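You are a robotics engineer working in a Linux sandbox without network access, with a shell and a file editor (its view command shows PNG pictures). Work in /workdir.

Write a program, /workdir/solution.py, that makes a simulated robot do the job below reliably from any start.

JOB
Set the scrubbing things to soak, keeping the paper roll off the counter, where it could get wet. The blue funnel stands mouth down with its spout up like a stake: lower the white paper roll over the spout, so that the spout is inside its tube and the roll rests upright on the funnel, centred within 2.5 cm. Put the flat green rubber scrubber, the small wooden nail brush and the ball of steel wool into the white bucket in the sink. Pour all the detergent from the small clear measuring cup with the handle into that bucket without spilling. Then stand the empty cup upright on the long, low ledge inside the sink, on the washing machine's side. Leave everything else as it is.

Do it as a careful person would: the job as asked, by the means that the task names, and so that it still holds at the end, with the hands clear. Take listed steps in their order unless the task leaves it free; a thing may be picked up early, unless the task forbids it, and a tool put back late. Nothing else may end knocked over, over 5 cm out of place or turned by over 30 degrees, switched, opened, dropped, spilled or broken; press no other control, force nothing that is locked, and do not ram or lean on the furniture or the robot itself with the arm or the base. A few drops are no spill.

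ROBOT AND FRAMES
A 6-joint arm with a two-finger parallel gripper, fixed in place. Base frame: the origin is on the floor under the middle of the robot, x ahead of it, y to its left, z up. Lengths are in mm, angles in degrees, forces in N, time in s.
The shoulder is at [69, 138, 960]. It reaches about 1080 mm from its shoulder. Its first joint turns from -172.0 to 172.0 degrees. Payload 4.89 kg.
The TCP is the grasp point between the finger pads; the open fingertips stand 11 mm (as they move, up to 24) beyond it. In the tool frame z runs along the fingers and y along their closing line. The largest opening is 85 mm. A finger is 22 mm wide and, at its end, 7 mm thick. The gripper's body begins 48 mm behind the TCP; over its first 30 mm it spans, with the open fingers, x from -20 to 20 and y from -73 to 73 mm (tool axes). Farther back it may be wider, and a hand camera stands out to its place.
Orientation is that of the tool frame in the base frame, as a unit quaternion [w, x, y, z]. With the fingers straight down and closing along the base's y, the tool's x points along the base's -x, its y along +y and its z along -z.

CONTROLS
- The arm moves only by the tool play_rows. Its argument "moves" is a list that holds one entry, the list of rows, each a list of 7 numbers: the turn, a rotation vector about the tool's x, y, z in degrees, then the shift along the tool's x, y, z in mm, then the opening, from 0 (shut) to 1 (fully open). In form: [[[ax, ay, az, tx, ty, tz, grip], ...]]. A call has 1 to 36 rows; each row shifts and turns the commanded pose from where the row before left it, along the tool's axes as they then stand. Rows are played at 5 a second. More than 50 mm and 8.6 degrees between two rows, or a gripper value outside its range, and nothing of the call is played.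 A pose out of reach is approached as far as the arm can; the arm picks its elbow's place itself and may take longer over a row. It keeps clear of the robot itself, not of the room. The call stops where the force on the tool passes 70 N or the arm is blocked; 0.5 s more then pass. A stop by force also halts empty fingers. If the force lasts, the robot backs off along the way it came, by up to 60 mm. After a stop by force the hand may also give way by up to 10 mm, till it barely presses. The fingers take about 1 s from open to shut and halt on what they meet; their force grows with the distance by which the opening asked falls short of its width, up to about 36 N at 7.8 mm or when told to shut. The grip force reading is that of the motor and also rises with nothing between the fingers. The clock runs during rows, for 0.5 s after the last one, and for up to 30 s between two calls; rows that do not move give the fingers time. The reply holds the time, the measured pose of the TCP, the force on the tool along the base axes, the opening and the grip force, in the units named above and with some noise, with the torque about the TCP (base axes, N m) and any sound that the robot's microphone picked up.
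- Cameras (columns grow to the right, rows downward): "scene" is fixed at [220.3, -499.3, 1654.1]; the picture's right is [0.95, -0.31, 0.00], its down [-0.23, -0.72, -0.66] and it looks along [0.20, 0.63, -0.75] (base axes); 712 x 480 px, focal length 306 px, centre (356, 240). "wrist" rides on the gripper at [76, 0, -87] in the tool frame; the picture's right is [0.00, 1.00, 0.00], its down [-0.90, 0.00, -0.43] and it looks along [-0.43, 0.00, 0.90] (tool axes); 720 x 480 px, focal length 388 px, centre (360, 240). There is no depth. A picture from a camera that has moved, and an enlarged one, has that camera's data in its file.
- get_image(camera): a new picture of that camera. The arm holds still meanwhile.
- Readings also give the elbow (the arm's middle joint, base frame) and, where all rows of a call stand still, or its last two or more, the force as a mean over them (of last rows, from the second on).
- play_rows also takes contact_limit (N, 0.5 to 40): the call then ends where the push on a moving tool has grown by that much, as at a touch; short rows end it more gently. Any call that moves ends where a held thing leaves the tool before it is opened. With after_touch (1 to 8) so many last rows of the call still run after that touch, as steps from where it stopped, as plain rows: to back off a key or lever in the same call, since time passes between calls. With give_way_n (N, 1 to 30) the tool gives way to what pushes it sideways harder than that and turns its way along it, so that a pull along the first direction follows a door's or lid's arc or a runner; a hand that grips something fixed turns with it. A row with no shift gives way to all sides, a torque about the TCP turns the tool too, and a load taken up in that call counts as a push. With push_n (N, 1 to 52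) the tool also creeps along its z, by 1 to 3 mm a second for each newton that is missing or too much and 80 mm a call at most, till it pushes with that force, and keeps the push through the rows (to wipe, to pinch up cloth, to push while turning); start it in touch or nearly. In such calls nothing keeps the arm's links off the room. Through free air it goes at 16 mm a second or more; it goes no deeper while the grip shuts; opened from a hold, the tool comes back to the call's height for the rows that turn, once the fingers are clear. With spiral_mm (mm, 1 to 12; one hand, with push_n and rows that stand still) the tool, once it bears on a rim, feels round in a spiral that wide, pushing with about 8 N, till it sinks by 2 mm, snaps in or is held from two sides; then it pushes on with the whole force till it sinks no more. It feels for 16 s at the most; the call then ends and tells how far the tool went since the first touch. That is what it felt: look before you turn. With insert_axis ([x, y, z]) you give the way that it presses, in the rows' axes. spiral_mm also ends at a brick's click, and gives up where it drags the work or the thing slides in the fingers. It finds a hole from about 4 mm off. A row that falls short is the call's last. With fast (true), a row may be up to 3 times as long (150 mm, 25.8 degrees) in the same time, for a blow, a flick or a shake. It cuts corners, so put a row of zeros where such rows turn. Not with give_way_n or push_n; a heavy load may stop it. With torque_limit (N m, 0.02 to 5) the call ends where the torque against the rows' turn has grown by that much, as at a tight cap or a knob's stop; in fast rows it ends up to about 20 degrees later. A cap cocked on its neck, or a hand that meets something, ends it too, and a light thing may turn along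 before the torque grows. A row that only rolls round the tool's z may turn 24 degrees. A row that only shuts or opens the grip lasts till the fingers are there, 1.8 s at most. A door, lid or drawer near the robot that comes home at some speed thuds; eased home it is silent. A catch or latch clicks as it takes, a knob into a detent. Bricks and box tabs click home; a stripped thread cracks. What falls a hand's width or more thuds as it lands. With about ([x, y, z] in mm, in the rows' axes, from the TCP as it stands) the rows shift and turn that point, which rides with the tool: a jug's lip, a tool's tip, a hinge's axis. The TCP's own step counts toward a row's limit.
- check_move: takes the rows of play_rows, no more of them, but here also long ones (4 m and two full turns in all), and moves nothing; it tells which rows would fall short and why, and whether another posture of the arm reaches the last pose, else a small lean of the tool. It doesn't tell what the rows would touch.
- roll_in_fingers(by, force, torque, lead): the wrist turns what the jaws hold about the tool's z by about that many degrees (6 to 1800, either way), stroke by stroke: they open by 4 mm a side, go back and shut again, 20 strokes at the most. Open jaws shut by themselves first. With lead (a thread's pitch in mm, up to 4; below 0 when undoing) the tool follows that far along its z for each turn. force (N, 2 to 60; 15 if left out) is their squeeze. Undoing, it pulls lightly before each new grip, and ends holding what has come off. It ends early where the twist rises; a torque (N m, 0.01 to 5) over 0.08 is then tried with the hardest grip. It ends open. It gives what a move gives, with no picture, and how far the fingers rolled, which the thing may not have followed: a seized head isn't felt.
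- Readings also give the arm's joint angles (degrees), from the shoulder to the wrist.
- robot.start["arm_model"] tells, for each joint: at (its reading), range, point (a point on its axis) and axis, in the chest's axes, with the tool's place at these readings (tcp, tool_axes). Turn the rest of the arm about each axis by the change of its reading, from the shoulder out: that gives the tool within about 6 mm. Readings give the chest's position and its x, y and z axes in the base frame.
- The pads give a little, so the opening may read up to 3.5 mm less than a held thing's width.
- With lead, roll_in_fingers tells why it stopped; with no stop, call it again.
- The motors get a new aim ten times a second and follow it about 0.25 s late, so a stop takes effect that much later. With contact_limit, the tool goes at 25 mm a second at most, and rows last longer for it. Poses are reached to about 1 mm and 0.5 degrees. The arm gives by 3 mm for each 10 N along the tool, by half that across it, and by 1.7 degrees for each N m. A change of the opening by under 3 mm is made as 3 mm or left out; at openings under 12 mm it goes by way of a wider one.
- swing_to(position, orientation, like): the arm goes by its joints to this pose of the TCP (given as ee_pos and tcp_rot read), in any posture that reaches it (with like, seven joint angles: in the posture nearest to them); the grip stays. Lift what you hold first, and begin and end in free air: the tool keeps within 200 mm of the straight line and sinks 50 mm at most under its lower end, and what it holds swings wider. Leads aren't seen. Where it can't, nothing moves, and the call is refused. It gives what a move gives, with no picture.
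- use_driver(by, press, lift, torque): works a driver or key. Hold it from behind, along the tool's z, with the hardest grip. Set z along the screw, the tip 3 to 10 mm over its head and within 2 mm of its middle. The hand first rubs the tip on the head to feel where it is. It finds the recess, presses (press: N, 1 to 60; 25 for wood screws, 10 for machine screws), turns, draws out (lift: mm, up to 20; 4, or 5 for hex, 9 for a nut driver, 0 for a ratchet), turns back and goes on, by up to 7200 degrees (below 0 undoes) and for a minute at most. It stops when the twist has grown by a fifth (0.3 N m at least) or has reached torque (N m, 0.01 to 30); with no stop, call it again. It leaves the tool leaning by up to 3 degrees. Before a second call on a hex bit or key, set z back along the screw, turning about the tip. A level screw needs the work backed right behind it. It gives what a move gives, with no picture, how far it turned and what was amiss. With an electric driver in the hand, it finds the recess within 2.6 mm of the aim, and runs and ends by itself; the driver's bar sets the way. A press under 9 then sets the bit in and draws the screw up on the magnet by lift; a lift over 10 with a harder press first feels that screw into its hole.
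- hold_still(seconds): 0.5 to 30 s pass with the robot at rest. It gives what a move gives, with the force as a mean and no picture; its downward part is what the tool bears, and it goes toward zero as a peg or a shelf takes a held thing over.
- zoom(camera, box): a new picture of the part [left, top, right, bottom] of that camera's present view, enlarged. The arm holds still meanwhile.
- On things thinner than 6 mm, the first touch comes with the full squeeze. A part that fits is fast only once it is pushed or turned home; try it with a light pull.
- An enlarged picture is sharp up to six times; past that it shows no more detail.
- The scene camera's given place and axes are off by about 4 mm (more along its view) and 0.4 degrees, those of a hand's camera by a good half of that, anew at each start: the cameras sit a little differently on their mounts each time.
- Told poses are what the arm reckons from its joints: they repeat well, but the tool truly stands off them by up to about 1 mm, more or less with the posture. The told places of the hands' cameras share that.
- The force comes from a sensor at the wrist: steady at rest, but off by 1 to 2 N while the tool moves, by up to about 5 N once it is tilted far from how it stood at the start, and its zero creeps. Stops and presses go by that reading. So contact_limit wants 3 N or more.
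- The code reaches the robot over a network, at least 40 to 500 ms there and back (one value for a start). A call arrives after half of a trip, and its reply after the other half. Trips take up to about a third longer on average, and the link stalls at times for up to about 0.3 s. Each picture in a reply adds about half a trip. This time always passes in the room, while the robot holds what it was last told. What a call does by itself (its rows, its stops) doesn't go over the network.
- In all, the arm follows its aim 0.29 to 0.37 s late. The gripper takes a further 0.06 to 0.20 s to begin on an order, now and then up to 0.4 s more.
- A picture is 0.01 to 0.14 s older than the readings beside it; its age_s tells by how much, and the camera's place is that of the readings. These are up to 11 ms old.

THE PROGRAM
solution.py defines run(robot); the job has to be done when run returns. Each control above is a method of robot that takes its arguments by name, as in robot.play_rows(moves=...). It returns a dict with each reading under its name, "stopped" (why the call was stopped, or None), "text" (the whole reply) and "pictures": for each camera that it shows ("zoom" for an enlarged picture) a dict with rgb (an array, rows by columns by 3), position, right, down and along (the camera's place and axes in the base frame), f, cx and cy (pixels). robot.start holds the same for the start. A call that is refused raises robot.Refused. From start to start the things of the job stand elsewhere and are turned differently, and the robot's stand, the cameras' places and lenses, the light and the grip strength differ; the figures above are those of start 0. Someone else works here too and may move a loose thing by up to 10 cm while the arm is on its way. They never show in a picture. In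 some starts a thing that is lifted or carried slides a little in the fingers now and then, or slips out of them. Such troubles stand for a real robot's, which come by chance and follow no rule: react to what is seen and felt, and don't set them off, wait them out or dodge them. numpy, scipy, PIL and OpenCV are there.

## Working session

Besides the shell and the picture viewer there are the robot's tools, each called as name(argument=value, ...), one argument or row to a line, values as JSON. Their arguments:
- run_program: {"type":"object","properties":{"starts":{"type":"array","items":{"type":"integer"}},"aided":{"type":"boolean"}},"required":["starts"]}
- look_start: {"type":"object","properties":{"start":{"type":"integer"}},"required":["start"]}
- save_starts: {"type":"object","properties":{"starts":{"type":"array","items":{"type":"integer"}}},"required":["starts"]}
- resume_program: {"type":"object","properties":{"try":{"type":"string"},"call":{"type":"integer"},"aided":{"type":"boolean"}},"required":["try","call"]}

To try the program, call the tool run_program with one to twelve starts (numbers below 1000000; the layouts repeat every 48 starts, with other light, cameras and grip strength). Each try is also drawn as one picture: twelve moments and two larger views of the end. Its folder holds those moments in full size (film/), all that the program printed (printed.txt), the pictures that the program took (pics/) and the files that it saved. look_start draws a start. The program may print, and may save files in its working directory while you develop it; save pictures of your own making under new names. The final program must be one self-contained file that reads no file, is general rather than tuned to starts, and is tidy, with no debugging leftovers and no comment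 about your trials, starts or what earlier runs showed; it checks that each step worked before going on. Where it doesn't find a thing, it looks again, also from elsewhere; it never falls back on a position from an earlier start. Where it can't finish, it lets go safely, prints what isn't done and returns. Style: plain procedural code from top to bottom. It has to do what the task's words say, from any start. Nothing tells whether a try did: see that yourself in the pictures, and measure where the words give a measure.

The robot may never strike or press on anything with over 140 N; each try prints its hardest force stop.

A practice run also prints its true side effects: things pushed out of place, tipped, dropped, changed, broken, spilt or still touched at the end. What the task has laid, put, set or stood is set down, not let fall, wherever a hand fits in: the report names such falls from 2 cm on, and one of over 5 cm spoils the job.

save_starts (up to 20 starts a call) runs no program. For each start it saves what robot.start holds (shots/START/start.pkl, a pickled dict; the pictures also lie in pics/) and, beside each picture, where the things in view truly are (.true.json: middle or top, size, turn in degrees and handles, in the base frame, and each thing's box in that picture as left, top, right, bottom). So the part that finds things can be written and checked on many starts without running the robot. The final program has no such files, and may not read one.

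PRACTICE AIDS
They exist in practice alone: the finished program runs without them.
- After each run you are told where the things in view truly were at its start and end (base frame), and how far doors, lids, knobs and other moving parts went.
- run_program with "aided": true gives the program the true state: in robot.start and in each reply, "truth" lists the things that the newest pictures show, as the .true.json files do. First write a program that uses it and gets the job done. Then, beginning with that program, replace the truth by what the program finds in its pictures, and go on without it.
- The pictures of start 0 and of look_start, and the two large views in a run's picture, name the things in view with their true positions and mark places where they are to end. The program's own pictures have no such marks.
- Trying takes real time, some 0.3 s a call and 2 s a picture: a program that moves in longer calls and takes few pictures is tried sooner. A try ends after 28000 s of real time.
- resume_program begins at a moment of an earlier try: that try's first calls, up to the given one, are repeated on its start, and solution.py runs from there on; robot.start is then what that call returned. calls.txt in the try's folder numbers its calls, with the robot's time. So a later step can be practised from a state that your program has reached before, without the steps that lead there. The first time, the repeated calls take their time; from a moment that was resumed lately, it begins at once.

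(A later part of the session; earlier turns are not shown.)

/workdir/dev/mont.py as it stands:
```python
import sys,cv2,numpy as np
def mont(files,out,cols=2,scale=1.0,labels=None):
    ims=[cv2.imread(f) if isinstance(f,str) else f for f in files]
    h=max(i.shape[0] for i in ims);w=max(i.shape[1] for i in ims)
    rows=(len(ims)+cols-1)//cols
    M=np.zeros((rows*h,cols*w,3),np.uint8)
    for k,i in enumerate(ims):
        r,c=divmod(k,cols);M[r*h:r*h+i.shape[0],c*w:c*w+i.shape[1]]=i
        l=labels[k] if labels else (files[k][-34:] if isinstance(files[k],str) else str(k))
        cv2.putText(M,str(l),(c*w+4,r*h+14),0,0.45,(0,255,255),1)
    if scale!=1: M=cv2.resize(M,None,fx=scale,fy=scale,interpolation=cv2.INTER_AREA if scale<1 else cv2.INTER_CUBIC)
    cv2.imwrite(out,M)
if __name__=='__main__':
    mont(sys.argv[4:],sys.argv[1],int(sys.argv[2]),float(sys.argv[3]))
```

run_program(
  starts=[30,15,9,21,5,24],
  aided=true,
)

```text
start 30: the program ran to its end; ended at 146 s after 65 calls; force stops 0; side effects: kitchen roll is still touched; picture: runs/040_start30/film.png
truly, at the start (base frame, mm): kitchen roll middle [-1.0, -579.0, 1029.0], turned 149.0 degrees; funnel middle [283.0, -871.0, 976.0], turned -126.0 degrees; silicone scrubber middle [798.0, -453.0, 935.0], turned -135.0 degrees; bucket middle [499.0, -424.0, 751.0], turned -129.0 degrees; nail brush middle [582.0, -19.0, 931.0], turned -36.0 degrees; steel scourer middle [718.0, -173.0, 931.0], turned 150.0 degrees; measuring cup middle [883.0, -341.0, 957.0], turned 9.0 degrees; sink ledge top [242.0, -607.0, 828.0], turned -135.0 degrees; swivel spout middle [603.0, -549.0, 1019.0], turned to 35.5 degrees (shut -35.0, open 60.0); bucket handle middle [413.0, -530.0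, 886.0], turned to -0.0 degrees (shut 0.0, open 164.0)
truly, at the end (base frame, mm): kitchen roll middle [256.0, -821.0, 1246.0], turned -75.0 degrees; funnel middle [261.0, -866.0, 976.0], turned -128.0 degrees; silicone scrubber middle [798.0, -453.0, 935.0], turned -135.0 degrees; bucket middle [499.0, -424.0, 751.0], turned -129.0 degrees; nail brush middle [582.0, -19.0, 931.0], turned -36.0 degrees; steel scourer middle [718.0, -173.0, 931.0], turned 150.0 degrees; measuring cup middle [883.0, -341.0, 957.0], turned 9.0 degrees; sink ledge top [242.0, -607.0, 828.0], turned -135.0 degrees; soil level dial middle [-16.0, -838.0, 1024.0], turned to 76.0 degrees (shut 0.0, open 114.0); hand soap pump middle [378.0, -718.0, 976.0], slid to -0.0 (shut 0.0, open 9.0)
truly, parts that move: swivel spout turns from -35 (shut) to 60 (open) degrees: 35.5 at the start, 35.5 to 35.5 on the way, 35.5 at the end; bucket handle turns from 0 (shut) to 164 (open) degrees: -0 at the start, -0 to -0 on the way, -0 at the end; hand soap pump slides from 0 (shut) to 9 (open) mm: -0 at the start, -0 to -0 on the way, -0 at the end; castile soap pump slides from 0 (shut) to 9 (open) mm: -0 at the start, -0 to -0 on the way, -0 at the end; cold tap handle turns from 0 (shut) to 80 (open) degrees: 0 at the start, 0 to 0 on the way, 0 at the end; hot tap handle turns from 0 (shut) to 80 (open) degrees: 0 at the start, 0 to 0 on the way, 0 at the end; outlet test button slides from 0 (shut) to 2 (open) mm: -0 at the start, -0 to -0 on the way, -0 at the end; soil level dial turns from 0 (shut) to 114 (open) degrees: 76 at the start, 76 to 76 on the way, 76 at the end
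  . trace 0.76 [-6 -1  1] 2.0
  . trace 0.76 [ 1 -1 -1] 0.07
  . held 0.53 [ -6 -21  -4  -3   2  -6] 6.0
  .    true tilt 5 errs [1 8 4] [-3 -1 -1] lean 45
  . held 0.46 [ 5  0 -1  4  1 -1] 0.61
  .    true tilt 2 errs [-3 -1  0] [ 1 -1 -1] lean 46
  . roll touch 15.0
  . trace 0.3 [ 36 -46   5] 11.0
  . trace 0.39 [-1  6 -4] 3.0
  . roll off [ 17 -33  55]
  .    true tilt 10 errs [  7 -16  -1] lean 40
trouble: the roll does not stand upright on the funnel
  . trace 0.73 [-15  32   6] 9.0
  . trace 0.66 [-14  31  -1] 9.0
  . held 0.58 [-14  27  -1  -3   4  -3] 6.0
  .    true tilt 7 errs [  5 -15   2] [-3  0  0] lean 45
  . held 0.6 [ 7  3 -1  5  1 -1] 3.0
  .    true tilt 4 errs [-4  1  0] [2 2 0] lean 48
trouble: the roll did not go down onto the funnel
trouble: no clear way
trouble: no clear way
False

start 15: the program ran to its end; ended at 84 s after 35 calls; force stops 0; side effects: none; picture: runs/040_start15/film.png
truly, at the start (base frame, mm): kitchen roll middle [687.0, -4.0, 1029.0], turned -141.0 degrees; funnel middle [961.0, 288.0, 976.0], turned -169.0 degrees; silicone scrubber middle [488.0, 763.0, 935.0], turned -45.0 degrees; bucket middle [469.0, 454.0, 751.0], turned -39.0 degrees; nail brush middle [79.0, 481.0, 931.0], turned 13.0 degrees; steel scourer middle [234.0, 699.0, 931.0], turned -101.0 degrees; measuring cup middle [342.0, 782.0, 957.0], turned -40.0 degrees; sink ledge top [642.0, 207.0, 828.0], turned -45.0 degrees; night light middle [200.0, 738.0, 1216.0], turned 45.0 degrees
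truly, at the end (base frame, mm): kitchen roll middle [971.0, 292.0, 1085.0], turned 161.0 degrees; funnel middle [961.0, 288.0, 976.0], turned -169.0 degrees; silicone scrubber middle [488.0, 763.0, 935.0], turned -45.0 degrees; bucket middle [469.0, 454.0, 751.0], turned -39.0 degrees; nail brush middle [79.0, 481.0, 931.0], turned 13.0 degrees; steel scourer middle [234.0, 699.0, 931.0], turned -101.0 degrees; measuring cup middle [342.0, 782.0, 957.0], turned -40.0 degrees; hand soap pump middle [763.0, 333.0, 976.0], slid to -0.0 (shut 0.0, open 9.0); castile soap pump middle [791.0, 406.0, 980.0], slid to -0.0 (shut 0.0, open 9.0); soil level dial middle [873.0, -51.0, 1024.0], turned to 76.0 degrees (shut 0.0, open 114.0); hand soap bottle middle [766.0, 331.0, 894.0], turned -41.0 degrees; castile soap bottle middle [795.0, 408.0, 897.0], turned -45.0 degrees
truly, parts that move: hand soap pump slides from 0 (shut) to 9 (open) mm: -0 at the start, -0 to -0 on the way, -0 at the end; castile soap pump slides from 0 (shut) to 9 (open) mm: -0 at the start, -0 to -0 on the way, -0 at the end; swivel spout turns from -35 (shut) to 60 (open) degrees: 35.5 at the start, 35.5 to 35.5 on the way, 35.5 at the end; cold tap handle turns from 0 (shut) to 80 (open) degrees: 0 at the start, 0 to 0 on the way, 0 at the end; hot tap handle turns from 0 (shut) to 80 (open) degrees: 0 at the start, 0 to 0 on the way, 0 at the end; bucket handle turns from 0 (shut) to 164 (open) degrees: -0 at the start, -0 to -0 on the way, -0 at the end; soil level dial turns from 0 (shut) to 114 (open) degrees: 76 at the start, 76 to 76 on the way, 76 at the end; wash temperature dial turns from 0 (shut) to 114 (open) degrees: 76 at the start, 76 to 76 on the way, 76 at the end
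  . trace 0.76 [-6 -1  0] 1.0
  . trace 0.79 [ 0 -1  0] 0.1
  . held 0.66 [ 2  1 -1  0  2 -1] 0.44
  .    true tilt 1 errs [-2  0  2] [-1  2  1] lean 55
  . held 0.68 [ 3  0 -1  4  1 -1] 2.0
  .    true tilt 1 errs [-1  0  2] [2 1 1] lean 55
  . roll touch 12.0
  . trace 0.78 [0 2 2] 0.95
  . roll off [ 3  4 57]
  .    true tilt 1 errs [0 2 1] lean 55
True

start 9: the program ran to its end; ended at 94 s after 36 calls; force stops 0; side effects: none; picture: runs/040_start9/film.png
truly, at the start (base frame, mm): kitchen roll middle [47.0, -682.0, 1029.0], turned -50.0 degrees; funnel middle [189.0, -865.0, 976.0], turned -44.0 degrees; silicone scrubber middle [834.0, -559.0, 935.0], turned -135.0 degrees; bucket middle [504.0, -532.0, 751.0], turned -129.0 degrees; nail brush middle [590.0, -121.0, 931.0], turned 46.0 degrees; steel scourer middle [642.0, -191.0, 931.0], turned -58.0 degrees; measuring cup middle [853.0, -442.0, 957.0], turned -88.0 degrees; sink ledge top [277.0, -713.0, 828.0], turned -135.0 degrees
truly, at the end (base frame, mm): kitchen roll middle [175.0, -854.0, 1085.0], turned 73.0 degrees; funnel middle [185.0, -867.0, 976.0], turned -44.0 degrees; silicone scrubber middle [834.0, -559.0, 935.0], turned -135.0 degrees; bucket middle [504.0, -532.0, 751.0], turned -129.0 degrees; nail brush middle [590.0, -121.0, 931.0], turned 46.0 degrees; steel scourer middle [642.0, -191.0, 931.0], turned -58.0 degrees; measuring cup middle [853.0, -442.0, 957.0], turned -88.0 degrees; sink ledge top [277.0, -713.0, 828.0], turned -135.0 degrees; hand soap pump middle [381.0, -826.0, 976.0], slid to -0.0 (shut 0.0, open 9.0); castile soap pump middle [455.0, -855.0, 980.0], slid to -0.0 (shut 0.0, open 9.0); hand soap bottle middle [380.0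, -829.0, 894.0], turned -131.0 degrees
truly, parts that move: hand soap pump slides from 0 (shut) to 9 (open) mm: -0 at the start, -0 to -0 on the way, -0 at the end; swivel spout turns from -35 (shut) to 60 (open) degrees: 35.5 at the start, 35.5 to 35.5 on the way, 35.5 at the end; cold tap handle turns from 0 (shut) to 80 (open) degrees: 0 at the start, 0 to 0 on the way, 0 at the end; bucket handle turns from 0 (shut) to 164 (open) degrees: -0 at the start, -0 to -0 on the way, -0 at the end; hot tap handle turns from 0 (shut) to 80 (open) degrees: 0 at the start, 0 to 0 on the way, 0 at the end; castile soap pump slides from 0 (shut) to 9 (open) mm: -0 at the start, -0 to -0 on the way, -0 at the end; soil level dial turns from 0 (shut) to 114 (open) degrees: 76 at the start, 76 to 76 on the way, 76 at the end; wash temperature dial turns from 0 (shut) to 114 (open) degrees: 76 at the start, 76 to 76 on the way, 76 at the end
  . trace 0.8 [-11  -6   0] 3.0
  . trace 0.78 [-1 -3  0] 0.41
  . held 0.61 [ 6 -5 -2  3 -1 -2] 1.0
  .    true tilt 0 errs [ 0  2 -1] [ 4 -1 -2] lean 35
  . held 0.61 [-3  1  0 -1  2  0] 2.0
  .    true tilt 1 errs [ 2 -1 -2] [ 1  1 -2] lean 34
  . roll touch 5.0
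  . trace 0.76 [-1 -3  0] 3.0
  . roll off [-12   2  55]
  .    true tilt 3 errs [-7  3 -1] lean 34
True

start 21: the program ran to its end; ended at 305 s after 137 calls; force stops 0; side effects: none; picture: runs/040_start21/film.png
truly, at the start (base frame, mm): kitchen roll middle [613.0, 89.0, 1029.0], turned 128.0 degrees; funnel middle [893.0, 379.0, 976.0], turned 104.0 degrees; silicone scrubber middle [417.0, 834.0, 935.0], turned -45.0 degrees; bucket middle [405.0, 518.0, 751.0], turned -39.0 degrees; nail brush middle [68.0, 599.0, 931.0], turned 98.0 degrees; steel scourer middle [193.0, 761.0, 931.0], turned -34.0 degrees; measuring cup middle [317.0, 919.0, 957.0], turned 13.0 degrees; sink ledge top [571.0, 277.0, 828.0], turned -45.0 degrees
truly, at the end (base frame, mm): kitchen roll middle [877.0, 369.0, 1085.0], turned -121.0 degrees; funnel middle [889.0, 374.0, 976.0], turned 104.0 degrees; silicone scrubber middle [417.0, 834.0, 935.0], turned -45.0 degrees; bucket middle [405.0, 518.0, 751.0], turned -39.0 degrees; nail brush middle [68.0, 599.0, 931.0], turned 98.0 degrees; steel scourer middle [193.0, 761.0, 931.0], turned -34.0 degrees; measuring cup middle [317.0, 919.0, 957.0], turned 13.0 degrees; sink ledge top [571.0, 277.0, 828.0], turned -45.0 degrees; hand soap pump middle [699.0, 396.0, 976.0], slid to -0.0 (shut 0.0, open 9.0); castile soap pump middle [727.0, 469.0, 980.0], slid to -0.0 (shut 0.0, open 9.0); hand soap bottle middle [702.0, 394.0, 894.0], turned -41.0 degrees; soil level dial middle [802.0, 19.0, 1024.0], turned to 76.0 degrees (shut 0.0, open 114.0); castile soap bottle middle [732.0, 472.0, 897.0], turned -45.0 degrees
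truly, parts that move: hand soap pump slides from 0 (shut) to 9 (open) mm: -0 at the start, -0 to -0 on the way, -0 at the end; castile soap pump slides from 0 (shut) to 9 (open) mm: -0 at the start, -0 to -0 on the way, -0 at the end; swivel spout turns from -35 (shut) to 60 (open) degrees: 35.5 at the start, 35.5 to 35.5 on the way, 35.5 at the end; cold tap handle turns from 0 (shut) to 80 (open) degrees: 0 at the start, 0 to 0 on the way, 0 at the end; hot tap handle turns from 0 (shut) to 80 (open) degrees: 0 at the start, 0 to 0 on the way, 0 at the end; bucket handle turns from 0 (shut) to 164 (open) degrees: -0 at the start, -0 to -0 on the way, -0 at the end; soil level dial turns from 0 (shut) to 114 (open) degrees: 76 at the start, 76 to 76 on the way, 76 at the end; wash temperature dial turns from 0 (shut) to 114 (open) degrees: 76 at the start, 76 to 76 on the way, 76 at the end
  . trace 0.83 [-6 -5  0] 2.0
  . trace 0.76 [ 1 -1  1] 0.33
  . held 0.52 [ 0 12 -3 -1 -3 -4] 4.0
  .    true tilt 1 errs [ 0 -2  3] [ 0  3 -1] lean 45
  . held 0.48 [2 0 0 2 0 0] 1.0
  .    true tilt 4 errs [1 3 0] [ 3  3 -1] lean 45
trouble: the roll did not go down onto the funnel
  . roll touch 6.0 limit 30
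  . trace 0.82 [-7  5 -2] 3.0
  . trace 0.76 [ 0 -2  0] 0.45
  . held 0.51 [ 4  8 -3  2 -2 -3] 3.0
  .    true tilt 1 errs [1 0 2] [ 4  3 -1] lean 45
  . held 0.48 [-1  0  0  0  1  0] 1.0
  .    true tilt 3 errs [ 4  2 -1] [ 3  2 -1] lean 45
trouble: the roll did not go down onto the funnel
  . roll touch 5.0 limit 30
  . trace 0.76 [-11  -4  -2] 2.0
  . trace 0.82 [-1  0 -1] 0.3
  . held 0.53 [ 2 -7 -2  1 -1 -2] 2.0
  .    true tilt 0 errs [ 0 -1  1] [ 1 -5 -1] lean 45
  . held 0.46 [-2  1  0 -1  1  0] 1.0
  .    true tilt 3 errs [ 2 -6  0] [ 0 -5  0] lean 45
trouble: the roll did not go down onto the funnel
  . roll touch 2.0 limit 30
  . trace 0.82 [  0 -10   1] 2.0
  . trace 0.81 [ 1  0 -1] 0.23
  . held 0.53 [ -1 -11  -2  -1  -1  -3] 3.0
  .    true tilt 1 errs [0 1 1] [-1 -4 -1] lean 45
  . held 0.46 [ 9 -4 -2  5  2 -2] 1.0
  .    true tilt 1 errs [ 0 -3  1] [ 7 -4 -1] lean 45
  . held 0.46 [-5  0  0 -3  0  0] 1.0
  .    true tilt 3 errs [ 6 -2  0] [ 2 -2  0] lean 44
  . roll touch 9.0
  . trace 0.34 [ 12 -17   0] 10.0
  . roll off [-19  19  55]
  .    true tilt 7 errs [-5  8 -1] lean 45
True

start 5: the program ran to its end; ended at 82 s after 38 calls; force stops 0; side effects: kitchen roll was let fall 2 cm into its place; picture: runs/040_start5/film.png
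truly, at the start (base frame, mm): kitchen roll middle [611.0, 8.0, 1029.0], turned 12.0 degrees; funnel middle [726.0, 125.0, 976.0], turned -41.0 degrees; silicone scrubber middle [453.0, 798.0, 935.0], turned -45.0 degrees; bucket middle [422.0, 501.0, 751.0], turned -39.0 degrees; nail brush middle [95.0, 540.0, 931.0], turned -177.0 degrees; steel scourer middle [199.0, 726.0, 931.0], turned -143.0 degrees; measuring cup middle [338.0, 853.0, 957.0], turned -15.0 degrees; sink ledge top [607.0, 242.0, 828.0], turned -45.0 degrees; night light middle [165.0, 774.0, 1216.0], turned 45.0 degrees
truly, at the end (base frame, mm): kitchen roll middle [722.0, 129.0, 1085.0], turned 18.0 degrees; funnel middle [731.0, 121.0, 976.0], turned -41.0 degrees; silicone scrubber middle [453.0, 798.0, 935.0], turned -45.0 degrees; bucket middle [422.0, 501.0, 751.0], turned -39.0 degrees; nail brush middle [95.0, 540.0, 931.0], turned -177.0 degrees; steel scourer middle [199.0, 726.0, 931.0], turned -143.0 degrees; measuring cup middle [338.0, 853.0, 957.0], turned -15.0 degrees; sink ledge top [607.0, 242.0, 828.0], turned -45.0 degrees; soil level dial middle [838.0, -16.0, 1024.0], turned to 76.0 degrees (shut 0.0, open 114.0); hand soap pump middle [717.0, 379.0, 976.0], slid to -0.0 (shut 0.0, open 9.0); castile soap pump middle [744.0, 452.0, 980.0], slid to -0.0 (shut 0.0, open 9.0); wash temperature dial middle [914.0, -93.0, 1024.0], turned to 76.0 degrees (shut 0.0, open 114.0)
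truly, parts that move: hand soap pump slides from 0 (shut) to 9 (open) mm: -0 at the start, -0 to -0 on the way, -0 at the end; castile soap pump slides from 0 (shut) to 9 (open) mm: -0 at the start, -0 to -0 on the way, -0 at the end; swivel spout turns from -35 (shut) to 60 (open) degrees: 35.5 at the start, 35.5 to 35.5 on the way, 35.5 at the end; cold tap handle turns from 0 (shut) to 80 (open) degrees: 0 at the start, 0 to 0 on the way, 0 at the end; bucket handle turns from 0 (shut) to 164 (open) degrees: -0 at the start, -0 to -0 on the way, -0 at the end; hot tap handle turns from 0 (shut) to 80 (open) degrees: 0 at the start, 0 to 0 on the way, 0 at the end; soil level dial turns from 0 (shut) to 114 (open) degrees: 76 at the start, 76 to 76 on the way, 76 at the end; wash temperature dial turns from 0 (shut) to 114 (open) degrees: 76 at the start, 76 to 76 on the way, 76 at the end
  . trace 0.74 [-14  10   2] 4.0
  . trace 0.61 [ 0 -4 -2] 0.77
  . held 0.53 [ 3 -1 -2  1 -1 -2] 0.08
  .    true tilt 0 errs [0 1 1] [ 2  0 -2] lean 0
  . held 0.55 [ 2  0 -8  1 -1 -8] 2.0
  .    true tilt 2 errs [0 1 7] [ 2  0 -1] lean 2
  . roll touch 15.0
  . trace 0.74 [ 1 -7  2] 0.82
  . roll off [ 0 -4 57]
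  .    true tilt 1 errs [1 2 1] lean 2
True

start 24: the program ran to its end; ended at 87 s after 37 calls; force stops 0; side effects: none; picture: runs/040_start24/film.png
truly, at the start (base frame, mm): kitchen roll middle [113.0, -628.0, 1029.0], turned -56.0 degrees; funnel middle [235.0, -768.0, 976.0], turned -35.0 degrees; silicone scrubber middle [834.0, -417.0, 935.0], turned -135.0 degrees; bucket middle [535.0, -388.0, 751.0], turned -129.0 degrees; nail brush middle [535.0, -22.0, 931.0], turned -131.0 degrees; steel scourer middle [747.0, -129.0, 931.0], turned -111.0 degrees; measuring cup middle [889.0, -305.0, 957.0], turned -33.0 degrees; sink ledge top [277.0, -571.0, 828.0], turned -135.0 degrees
truly, at the end (base frame, mm): kitchen roll middle [229.0, -765.0, 1085.0], turned 111.0 degrees; funnel middle [234.0, -768.0, 976.0], turned -35.0 degrees; silicone scrubber middle [834.0, -417.0, 935.0], turned -135.0 degrees; bucket middle [535.0, -388.0, 751.0], turned -129.0 degrees; nail brush middle [535.0, -22.0, 931.0], turned -131.0 degrees; steel scourer middle [747.0, -129.0, 931.0], turned -111.0 degrees; measuring cup middle [889.0, -305.0, 957.0], turned -33.0 degrees; sink ledge top [277.0, -571.0, 828.0], turned -135.0 degrees; soil level dial middle [19.0, -802.0, 1024.0], turned to 76.0 degrees (shut 0.0, open 114.0); hand soap pump middle [414.0, -682.0, 976.0], slid to -0.0 (shut 0.0, open 9.0); castile soap pump middle [487.0, -710.0, 980.0], slid to -0.0 (shut 0.0, open 9.0); hand soap bottle middle [412.0, -685.0, 894.0], turned -131.0 degrees
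truly, parts that move: hand soap pump slides from 0 (shut) to 9 (open) mm: -0 at the start, -0 to -0 on the way, -0 at the end; castile soap pump slides from 0 (shut) to 9 (open) mm: -0 at the start, -0 to -0 on the way, -0 at the end; swivel spout turns from -35 (shut) to 60 (open) degrees: 35.5 at the start, 35.5 to 35.5 on the way, 35.5 at the end; cold tap handle turns from 0 (shut) to 80 (open) degrees: 0 at the start, 0 to 0 on the way, 0 at the end; hot tap handle turns from 0 (shut) to 80 (open) degrees: 0 at the start, 0 to 0 on the way, 0 at the end; bucket handle turns from 0 (shut) to 164 (open) degrees: -0 at the start, -0 to -0 on the way, -0 at the end; soil level dial turns from 0 (shut) to 114 (open) degrees: 76 at the start, 76 to 76 on the way, 76 at the end; wash temperature dial turns from 0 (shut) to 114 (open) degrees: 76 at the start, 76 to 76 on the way, 76 at the end
  . trace 0.79 [ -8 -10   0] 4.0
  . trace 0.76 [-1  0  0] 0.21
  . held 0.53 [ 3 -7  1 -1 -2  1] 2.0
  .    true tilt 1 errs [-1  2 -1] [ 0 -2  0] lean 24
  . held 0.59 [-3  6 -1  1  1 -1] 2.0
  .    true tilt 1 errs [-1 -2  0] [-2  1 -1] lean 23
  . roll touch 7.0
  . trace 0.81 [ 1 -2  1] 2.0
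  . roll off [ 8 -1 56]
  .    true tilt 2 errs [ 4 -1  0] lean 23
True
```

```bash
cd /workdir && cat dev/calls.py; python3 dev/calls.py 040_start21 14 40; ls runs/040_start21/pics | head -40; cat tmp/dry0.txt
```

```text
import sys
L=[l.split() for l in open(f'/workdir/runs/{sys.argv[1]}/calls.txt') if l[0].isdigit()]
a,b=int(sys.argv[2]),int(sys.argv[3])
print(' '.join('%s:%s@%.0f'%(l[0],l[3][0],float(l[1])) for l in L if a<=int(l[0])<=b))
14:c@29 15:p@34 16:g@34 17:c@34 18:p@38 19:g@38 20:c@40 21:p@46 22:g@46 23:p@49 24:p@51 25:p@54 26:p@57 27:p@60 28:g@60 29:c@62 30:p@67 31:g@68 32:g@68 33:p@73 34:h@74 35:p@76 36:p@78 37:c@78 38:p@83 39:p@84 40:p@90
000_scene.json
000_scene.png
000_wrist.json
000_wrist.png
004_wrist.json
004_wrist.png
007_wrist.json
007_wrist.png
012_wrist.json
012_wrist.png
013_scene.json
013_scene.png
016_wrist.json
016_wrist.png
020_wrist.json
020_wrist.png
023_wrist.json
023_wrist.png
028_wrist.json
028_wrist.png
036_wrist.json
036_wrist.png
041_scene.json
041_scene.png
042_wrist.json
042_wrist.png
063_wrist.json
063_wrist.png
066_wrist.json
066_wrist.png
070_wrist.json
070_wrist.png
078_wrist.json
078_wrist.png
082_scene.json
082_scene.png
083_wrist.json
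083_wrist.png
102_wrist.json
102_wrist.png
0 0 rows 565 cpu 14 
0 1 rows 674 cpu 9 
0 2 rows 678 cpu 10 
0 3 rows 663 cpu 11 
0 4 rows 714 cpu 9 
0 5 rows 611 cpu 152 no clear way; no clear way; no clear way; no clear way; FAILED stand_cup [241.8 622.3 914. ]
0 6 rows 644 cpu 15 
0 7 rows 766 cpu 15 
0 8 rows 669 cpu 14 
0 9 rows 771 cpu 11 
0 10 rows 659 cpu 10 
0 11 rows 780 cpu 16 
0 12 rows 826 cpu 12 drawn
0 13 rows 738 cpu 12 
0 14 rows 716 cpu 17 
0 15 rows 717 cpu 15 
0 16 rows 631 cpu 18 
0 17 rows 705 cpu 16 
0 18 rows 713 cpu 17 
0 19 rows 676 cpu 142 no clear way; no clear way; no clear way; no clear way; FAILED stand_cup [284. 603. 914.]
0 20 rows 770 cpu 10 drawn
0 21 rows 733 cpu 12 
0 22 rows 692 cpu 14 
0 23 rows 664 cpu 15 
0 24 rows 696 cpu 12 
0 25 rows 697 cpu 14 
0 26 rows 720 cpu 12 
```

View /workdir/runs/040_start21/film.png

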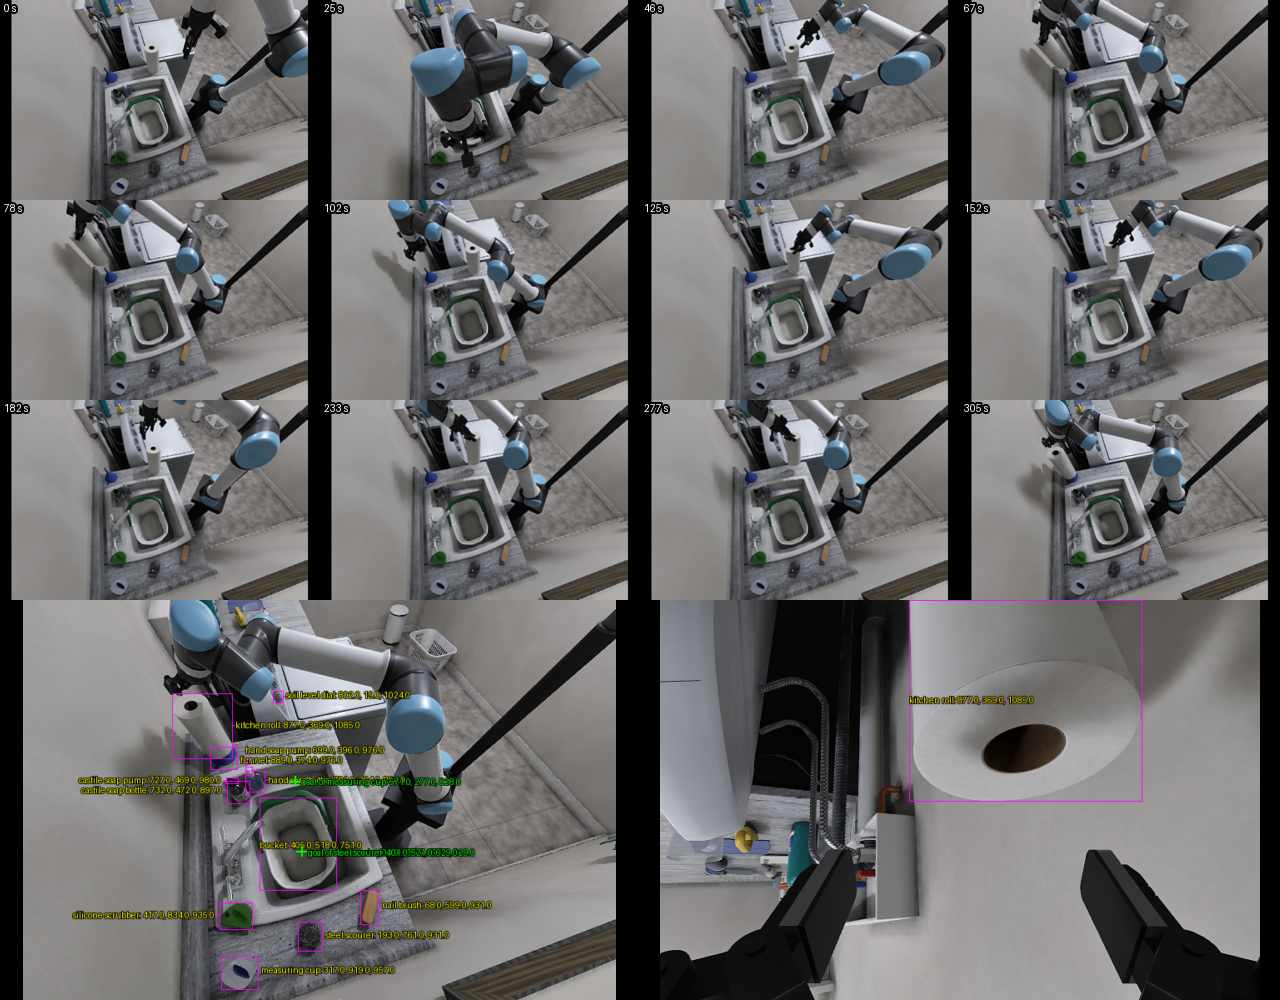

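```bash
cd /workdir && sed -n 1,3p runs/040_start30/calls.txt; sed -n 26,48p runs/040_start30/calls.txt | cut -c1-150; ls runs/040_start30/pics | grep png | tr '\n' ' '; cat dev/pics.py; cat tmp/dry0.txt | tail -9
```

```text
1 1.0 s check_move
2 4.0 s play_rows
3 4.1 s get_image
26 55.6 s get_image
27 57.7 s check_move
28 65.4 s play_rows
29 65.5 s get_image
30 66.0 s get_image
31 74.5 s play_rows
32 75.7 s hold_still
33 77.3 s play_rows
34 79.9 s play_rows
35 81.4 s play_rows
36 81.6 s get_image
37 83.7 s check_move
38 91.3 s play_rows
39 93.5 s play_rows
40 93.6 s get_image
41 97.0 s play_rows
42 99.6 s play_rows
43 99.8 s check_move
44 101.5 s play_rows
45 101.7 s get_image
46 104.1 s check_move
47 110.6 s play_rows
48 113.2 s play_rows
000_scene.png 000_wrist.png 003_wrist.png 007_wrist.png 011_wrist.png 012_scene.png 015_wrist.png 019_wrist.png 026_wrist.png 034_wrist.png 039_scene.png 040_wrist.png 048_wrist.png 053_wrist.png 059_wrist.png 065_wrist.png 073_wrist.png 077_scene.png 078_wrist.png import sys,glob,cv2,os
from mont import mont
fs=sorted(glob.glob(f'/workdir/runs/{sys.argv[1]}/pics/*.png')); a,b=int(sys.argv[2]),int(sys.argv[3])
fs=fs[a:b]; print([os.path.basename(f)[:-4] for f in fs])
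mont([cv2.resize(cv2.imread(f),(720,480)) for f in fs],'/workdir/tmp/m.png',int(sys.argv[4]) if len(sys.argv)>4 else 3,float(sys.argv[5]) if len(sys.argv)>5 else .65)
0 21 rows 733 cpu 12 
0 22 rows 692 cpu 14 
0 23 rows 664 cpu 15 
0 24 rows 696 cpu 12 
0 25 rows 697 cpu 14 
0 26 rows 720 cpu 12 
0 27 rows 924 cpu 14 drawn
0 28 rows 736 cpu 16 
0 29 rows 665 cpu 12 
```

```bash
cd /workdir/dev && python3 pics.py 040_start30 7 19 4 0.55
```

```text
['019_wrist', '026_wrist', '034_wrist', '039_scene', '040_wrist', '048_wrist', '053_wrist', '059_wrist', '065_wrist', '073_wrist', '077_scene', '078_wrist']
```

View /workdir/tmp/m.png

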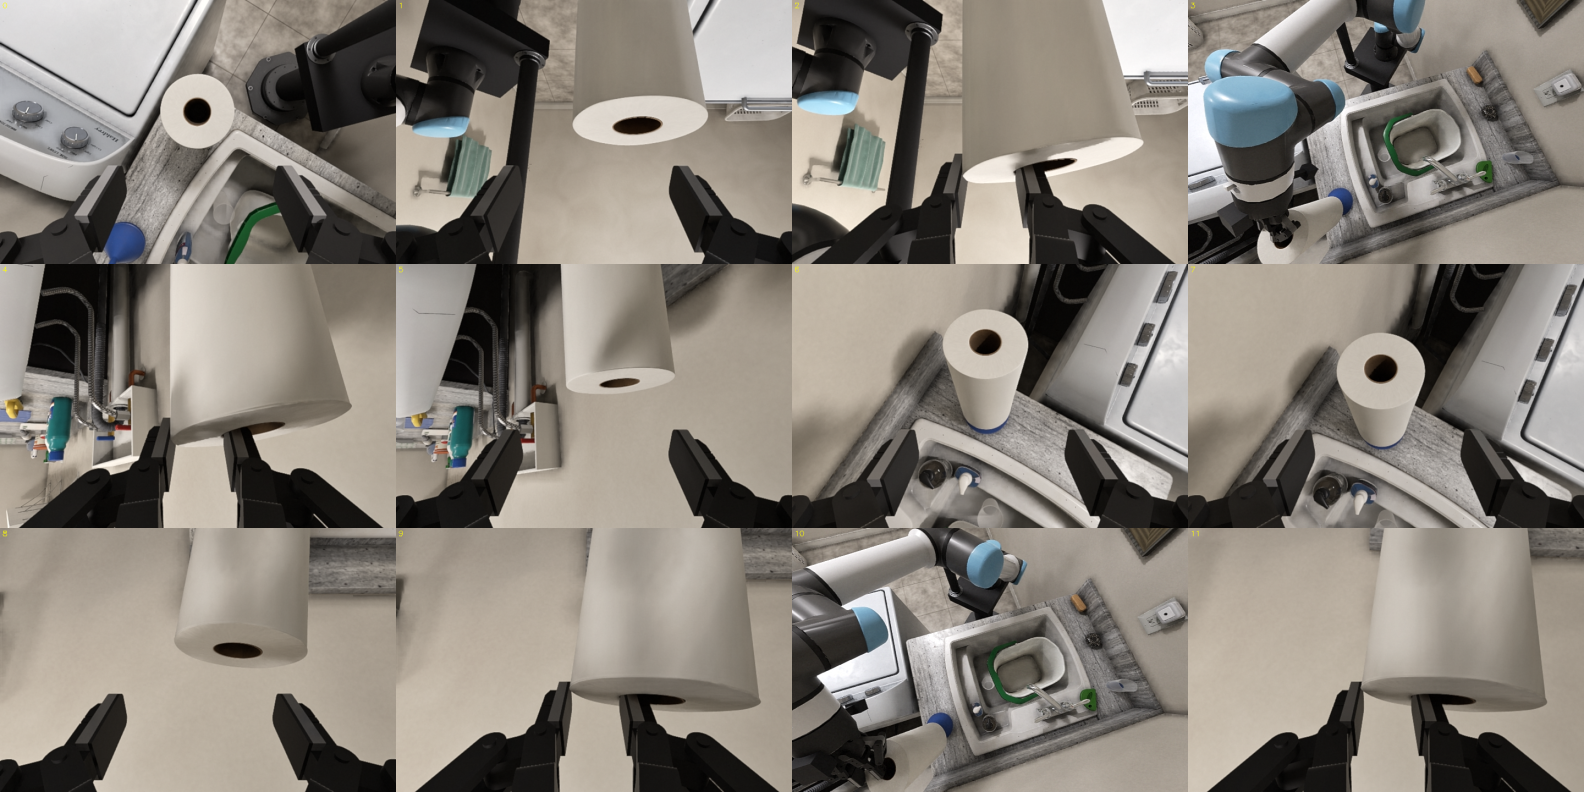

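```bash
cd /workdir && cat > solution.py <<'E'
import numpy as np
from scipy.spatial.transform import Rotation
def show(robot,tag):
    r=robot.get_image(camera='scene')
    t=r['truth']; t=t['things'] if isinstance(t,dict) else t
    out=[tag,np.round(r['ee_pos']).tolist(),r['gripper_width'],r['force']]
    for k in t:
        if k['name'] in('kitchen roll','funnel'): out+=[k['name'][:3],k['centre'],k.get('tilt')]
    print(*out); return r
def run(robot):
    r=show(robot,'start'); w=r['gripper_width']
    q=r['tcp_rot']; print(Rotation.from_quat([*q[1:],q[0]]).as_matrix().round(2).T.tolist())
    for d in (4,8,12,16,22):
        robot.play_rows(moves=[[[0,0,0,0,0,0,(w+d)/85]]]); show(robot,'open %d'%d)
    for i in range(4):
        robot.play_rows(moves=[[[0,0,0,0,0,-5,(w+22)/85]]*2]); show(robot,'back %d'%(10*i+10))
E
```

```text
(no output)
```

resume_program(
  try="040_start30",
  call=32,
  aided=true,
)

```text
start 30: the program crashed; ended at 76 s after 1 calls; force stops 0; side effects: kitchen roll is still touched; picture: runs/041_start30/film.png
truly, at the start (base frame, mm): kitchen roll middle [-1.0, -579.0, 1029.0], turned 149.0 degrees; funnel middle [283.0, -871.0, 976.0], turned -126.0 degrees; silicone scrubber middle [798.0, -453.0, 935.0], turned -135.0 degrees; bucket middle [499.0, -424.0, 751.0], turned -129.0 degrees; nail brush middle [582.0, -19.0, 931.0], turned -36.0 degrees; steel scourer middle [718.0, -173.0, 931.0], turned 150.0 degrees; measuring cup middle [883.0, -341.0, 957.0], turned 9.0 degrees; sink ledge top [242.0, -607.0, 828.0], turned -135.0 degrees; swivel spout middle [603.0, -549.0, 1019.0], turned to 35.5 degrees (shut -35.0, open 60.0); bucket handle middle [413.0, -530.0, 886.0], turned to -0.0 degrees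 (shut 0.0, open 164.0)
truly, at the end (base frame, mm): kitchen roll middle [291.0, -869.0, 1100.0], turned -79.0 degrees; funnel middle [285.0, -872.0, 976.0], turned -127.0 degrees; silicone scrubber middle [798.0, -453.0, 935.0], turned -135.0 degrees; bucket middle [499.0, -424.0, 751.0], turned -129.0 degrees; nail brush middle [582.0, -19.0, 931.0], turned -36.0 degrees; steel scourer middle [718.0, -173.0, 931.0], turned 150.0 degrees; measuring cup middle [883.0, -341.0, 957.0], turned 9.0 degrees; sink ledge top [242.0, -607.0, 828.0], turned -135.0 degrees; hand soap pump middle [378.0, -718.0, 976.0], slid to -0.0 (shut 0.0, open 9.0); castile soap pump middle [451.0, -746.0, 980.0], slid to -0.0 (shut 0.0, open 9.0); soil level dial middle [-16.0, -838.0, 1024.0], turned to 76.0 degrees (shut 0.0, open 114.0); hand soap bottle middle [376.0, -721.0, 894.0], turned -131.0 degrees; wash temperature dial middle [-93.0, -914.0, 1024.0], turned to 76.0 degrees (shut 0.0, open 114.0); castile soap bottle middle [453.0, -750.0, 897.0], turned -135.0 degrees
truly, parts that move: swivel spout turns from -35 (shut) to 60 (open) degrees: 35.5 at the start, 35.5 to 35.5 on the way, 35.5 at the end; bucket handle turns from 0 (shut) to 164 (open) degrees: -0 at the start, -0 to -0 on the way, -0 at the end; hand soap pump slides from 0 (shut) to 9 (open) mm: -0 at the start, -0 to -0 on the way, -0 at the end; castile soap pump slides from 0 (shut) to 9 (open) mm: -0 at the start, -0 to -0 on the way, -0 at the end; cold tap handle turns from 0 (shut) to 80 (open) degrees: 0 at the start, 0 to 0 on the way, 0 at the end; hot tap handle turns from 0 (shut) to 80 (open) degrees: 0 at the start, 0 to 0 on the way, 0 at the end; outlet test button slides from 0 (shut)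 to 2 (open) mm: -0 at the start, -0 to -0 on the way, -0 at the end; soil level dial turns from 0 (shut) to 114 (open) degrees: 76 at the start, 76 to 76 on the way, 76 at the end
Traceback (most recent call last):
  File "solution.py", line 11, in run
    r=show(robot,'start'); w=r['gripper_width']
  File "solution.py", line 6, in show
    out=[tag,np.round(r['ee_pos']).tolist(),r['gripper_width'],r['force']]
                      ~^^^^^^^^^^
KeyError: 'ee_pos'
```

```bash
cd /workdir && python3 - <<'E'
s=open('solution.py').read()
s=s.replace("    r=robot.get_image(camera='scene')\n    t=r['truth']","    r=robot.hold_still(seconds=0.5)\n    t=robot.get_image(camera='scene')['truth']")
open('solution.py','w').write(s)
E
```

```text
(no output)
```

resume_program(
  try="040_start30",
  call=32,
  aided=true,
)

```text
start 30: the program ran to its end; ended at 101 s after 29 calls; force stops 0; side effects: none; picture: runs/042_start30/film.png
truly, at the start (base frame, mm): kitchen roll middle [-1.0, -579.0, 1029.0], turned 149.0 degrees; funnel middle [283.0, -871.0, 976.0], turned -126.0 degrees; silicone scrubber middle [798.0, -453.0, 935.0], turned -135.0 degrees; bucket middle [499.0, -424.0, 751.0], turned -129.0 degrees; nail brush middle [582.0, -19.0, 931.0], turned -36.0 degrees; steel scourer middle [718.0, -173.0, 931.0], turned 150.0 degrees; measuring cup middle [883.0, -341.0, 957.0], turned 9.0 degrees; sink ledge top [242.0, -607.0, 828.0], turned -135.0 degrees; swivel spout middle [603.0, -549.0, 1019.0], turned to 35.5 degrees (shut -35.0, open 60.0); bucket handle middle [413.0, -530.0, 886.0], turned to -0.0 degrees (shut 0.0, open 164.0)
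truly, at the end (base frame, mm): kitchen roll middle [288.0, -879.0, 1085.0], turned -76.0 degrees; funnel middle [285.0, -871.0, 976.0], turned -127.0 degrees; silicone scrubber middle [798.0, -453.0, 935.0], turned -135.0 degrees; bucket middle [499.0, -424.0, 751.0], turned -129.0 degrees; nail brush middle [582.0, -19.0, 931.0], turned -36.0 degrees; steel scourer middle [718.0, -173.0, 931.0], turned 150.0 degrees; measuring cup middle [883.0, -341.0, 957.0], turned 9.0 degrees; sink ledge top [242.0, -607.0, 828.0], turned -135.0 degrees; hand soap pump middle [378.0, -718.0, 976.0], slid to -0.0 (shut 0.0, open 9.0); castile soap pump middle [451.0, -746.0, 980.0], slid to -0.0 (shut 0.0, open 9.0); soil level dial middle [-16.0, -838.0, 1024.0], turned to 76.0 degrees (shut 0.0, open 114.0); hand soap bottle middle [376.0, -721.0, 894.0], turned -131.0 degrees; wash temperature dial middle [-93.0, -914.0, 1024.0], turned to 76.0 degrees (shut 0.0, open 114.0); castile soap bottle middle [453.0, -750.0, 897.0], turned -135.0 degrees
truly, parts that move: swivel spout turns from -35 (shut) to 60 (open) degrees: 35.5 at the start, 35.5 to 35.5 on the way, 35.5 at the end; bucket handle turns from 0 (shut) to 164 (open) degrees: -0 at the start, -0 to -0 on the way, -0 at the end; hand soap pump slides from 0 (shut) to 9 (open) mm: -0 at the start, -0 to -0 on the way, -0 at the end; castile soap pump slides from 0 (shut) to 9 (open) mm: -0 at the start, -0 to -0 on the way, -0 at the end; soil level dial turns from 0 (shut) to 114 (open) degrees: 76 at the start, 76 to 76 on the way, 76 at the end; wash temperature dial turns from 0 (shut) to 114 (open) degrees: 76 at the start, 76 to 76 on the way, 76 at the end
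start [251.0, -857.0, 1224.0] 30.8 [1.5, 3.1, 2.6] kit [291.0, -869.0, 1100.0] 2 fun [285.0, -872.0, 976.0] 0
[[0.14, 0.69, -0.71], [0.99, -0.09, 0.11], [0.02, -0.72, -0.69]]
open 4 [251.0, -857.0, 1224.0] 34.8 [1.2, 3.1, 2.6] kit [289.0, -878.0, 1085.0] 7 fun [285.0, -871.0, 976.0] 0
open 8 [251.0, -856.0, 1224.0] 38.8 [1.5, 2.9, 2.3] kit [288.0, -879.0, 1085.0] 7 fun [285.0, -871.0, 976.0] 0
open 12 [251.0, -856.0, 1224.0] 42.8 [1.4, 3.1, 2.5] kit [288.0, -879.0, 1085.0] 7 fun [285.0, -871.0, 976.0] 0
open 16 [251.0, -856.0, 1224.0] 46.8 [1.3, 3.1, 2.3] kit [288.0, -879.0, 1085.0] 7 fun [285.0, -871.0, 976.0] 0
open 22 [251.0, -856.0, 1224.0] 52.8 [1.5, 3.0, 2.2] kit [288.0, -879.0, 1085.0] 7 fun [285.0, -871.0, 976.0] 0
back 10 [251.0, -850.0, 1230.0] 52.8 [1.7, 2.9, 1.6] kit [288.0, -879.0, 1085.0] 7 fun [285.0, -871.0, 976.0] 0
back 20 [251.0, -842.0, 1237.0] 52.8 [1.5, 3.4, 1.7] kit [288.0, -879.0, 1085.0] 7 fun [285.0, -871.0, 976.0] 0
back 30 [251.0, -835.0, 1244.0] 52.8 [1.5, 3.1, 1.5] kit [288.0, -879.0, 1085.0] 7 fun [285.0, -871.0, 976.0] 0
back 40 [251.0, -828.0, 1251.0] 52.8 [1.4, 3.2, 2.1] kit [288.0, -879.0, 1085.0] 7 fun [285.0, -871.0, 976.0] 0
```

```bash
cd /workdir && python3 - <<'E'
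s=open('solution.py').read()
s=s[:s.index('def run')]+'''def run(robot):
    r=show(robot,'start'); w=r['gripper_width']
    q=r['tcp_rot']; R=Rotation.from_quat([*q[1:],q[0]]).as_matrix()
    for i in range(7):
        robot.play_rows(moves=[[[0,0,0,*(R.T@[0,0,-2]),0]]]); show(robot,'down %d'%(2*i+2))
    robot.play_rows(moves=[[[0,0,0,0,0,0,(w+22)/85]]]); show(robot,'open')
    robot.play_rows(moves=[[[0,0,0,0,0,-10,(w+22)/85]]*6]); show(robot,'back')
'''
open('solution.py','w').write(s)
E
```

```text
(no output)
```

resume_program(
  try="040_start30",
  call=32,
  aided=true,
)

```text
start 30: the program ran to its end; ended at 102 s after 29 calls; force stops 0; side effects: none; picture: runs/043_start30/film.png
truly, at the start (base frame, mm): kitchen roll middle [-1.0, -579.0, 1029.0], turned 149.0 degrees; funnel middle [283.0, -871.0, 976.0], turned -126.0 degrees; silicone scrubber middle [798.0, -453.0, 935.0], turned -135.0 degrees; bucket middle [499.0, -424.0, 751.0], turned -129.0 degrees; nail brush middle [582.0, -19.0, 931.0], turned -36.0 degrees; steel scourer middle [718.0, -173.0, 931.0], turned 150.0 degrees; measuring cup middle [883.0, -341.0, 957.0], turned 9.0 degrees; sink ledge top [242.0, -607.0, 828.0], turned -135.0 degrees; swivel spout middle [603.0, -549.0, 1019.0], turned to 35.5 degrees (shut -35.0, open 60.0); bucket handle middle [413.0, -530.0, 886.0], turned to -0.0 degrees (shut 0.0, open 164.0)
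truly, at the end (base frame, mm): kitchen roll middle [288.0, -871.0, 1086.0], turned -78.0 degrees; funnel middle [293.0, -873.0, 976.0], turned -127.0 degrees; silicone scrubber middle [798.0, -453.0, 935.0], turned -135.0 degrees; bucket middle [499.0, -424.0, 751.0], turned -129.0 degrees; nail brush middle [582.0, -19.0, 931.0], turned -36.0 degrees; steel scourer middle [718.0, -173.0, 931.0], turned 150.0 degrees; measuring cup middle [883.0, -341.0, 957.0], turned 9.0 degrees; sink ledge top [242.0, -607.0, 828.0], turned -135.0 degrees; hand soap pump middle [378.0, -718.0, 976.0], slid to -0.0 (shut 0.0, open 9.0); castile soap pump middle [451.0, -746.0, 980.0], slid to -0.0 (shut 0.0, open 9.0); soil level dial middle [-16.0, -838.0, 1024.0], turned to 76.0 degrees (shut 0.0, open 114.0); hand soap bottle middle [376.0, -721.0, 894.0], turned -131.0 degrees; castile soap bottle middle [453.0, -750.0, 897.0], turned -135.0 degrees; wash temperature dial middle [-93.0, -914.0, 1024.0], turned to 76.0 degrees (shut 0.0, open 114.0)
truly, parts that move: swivel spout turns from -35 (shut) to 60 (open) degrees: 35.5 at the start, 35.5 to 35.5 on the way, 35.5 at the end; bucket handle turns from 0 (shut) to 164 (open) degrees: -0 at the start, -0 to -0 on the way, -0 at the end; hand soap pump slides from 0 (shut) to 9 (open) mm: -0 at the start, -0 to -0 on the way, -0 at the end; castile soap pump slides from 0 (shut) to 9 (open) mm: -0 at the start, -0 to -0 on the way, -0 at the end; soil level dial turns from 0 (shut) to 114 (open) degrees: 76 at the start, 76 to 76 on the way, 76 at the end; wash temperature dial turns from 0 (shut) to 114 (open) degrees: 76 at the start, 76 to 76 on the way, 76 at the end
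start [251.0, -857.0, 1224.0] 30.8 [1.3, 3.3, 2.9] kit [291.0, -869.0, 1100.0] 2 fun [285.0, -872.0, 976.0] 0
down 2 [251.0, -856.0, 1223.0] 30.8 [1.0, 2.7, 3.8] kit [291.0, -868.0, 1099.0] 2 fun [285.0, -872.0, 976.0] 0
down 4 [251.0, -857.0, 1222.0] 30.8 [0.6, 3.3, 6.9] kit [292.0, -868.0, 1098.0] 2 fun [285.0, -871.0, 976.0] 0
down 6 [251.0, -857.0, 1219.0] 30.8 [1.3, 2.8, 0.3] kit [292.0, -868.0, 1095.0] 2 fun [290.0, -872.0, 976.0] 0
down 8 [251.0, -857.0, 1216.0] 30.4 [1.9, 3.4, 0.4] kit [291.0, -867.0, 1092.0] 2 fun [290.0, -872.0, 976.0] 0
down 10 [251.0, -857.0, 1214.0] 30.4 [1.5, 2.7, -0.1] kit [292.0, -867.0, 1090.0] 2 fun [292.0, -873.0, 976.0] 0
down 12 [251.0, -857.0, 1213.0] 30.4 [0.8, 3.1, 4.2] kit [292.0, -867.0, 1090.0] 2 fun [292.0, -873.0, 976.0] 0
down 14 [251.0, -856.0, 1213.0] 30.4 [0.4, 3.1, 7.4] kit [292.0, -867.0, 1090.0] 2 fun [292.0, -873.0, 976.0] 0
open [251.0, -856.0, 1213.0] 52.8 [1.3, 3.2, 1.6] kit [289.0, -872.0, 1085.0] 6 fun [293.0, -873.0, 976.0] 0
back [250.0, -814.0, 1251.0] 52.8 [1.6, 2.8, 1.4] kit [288.0, -871.0, 1086.0] 6 fun [293.0, -873.0, 976.0] 0
```

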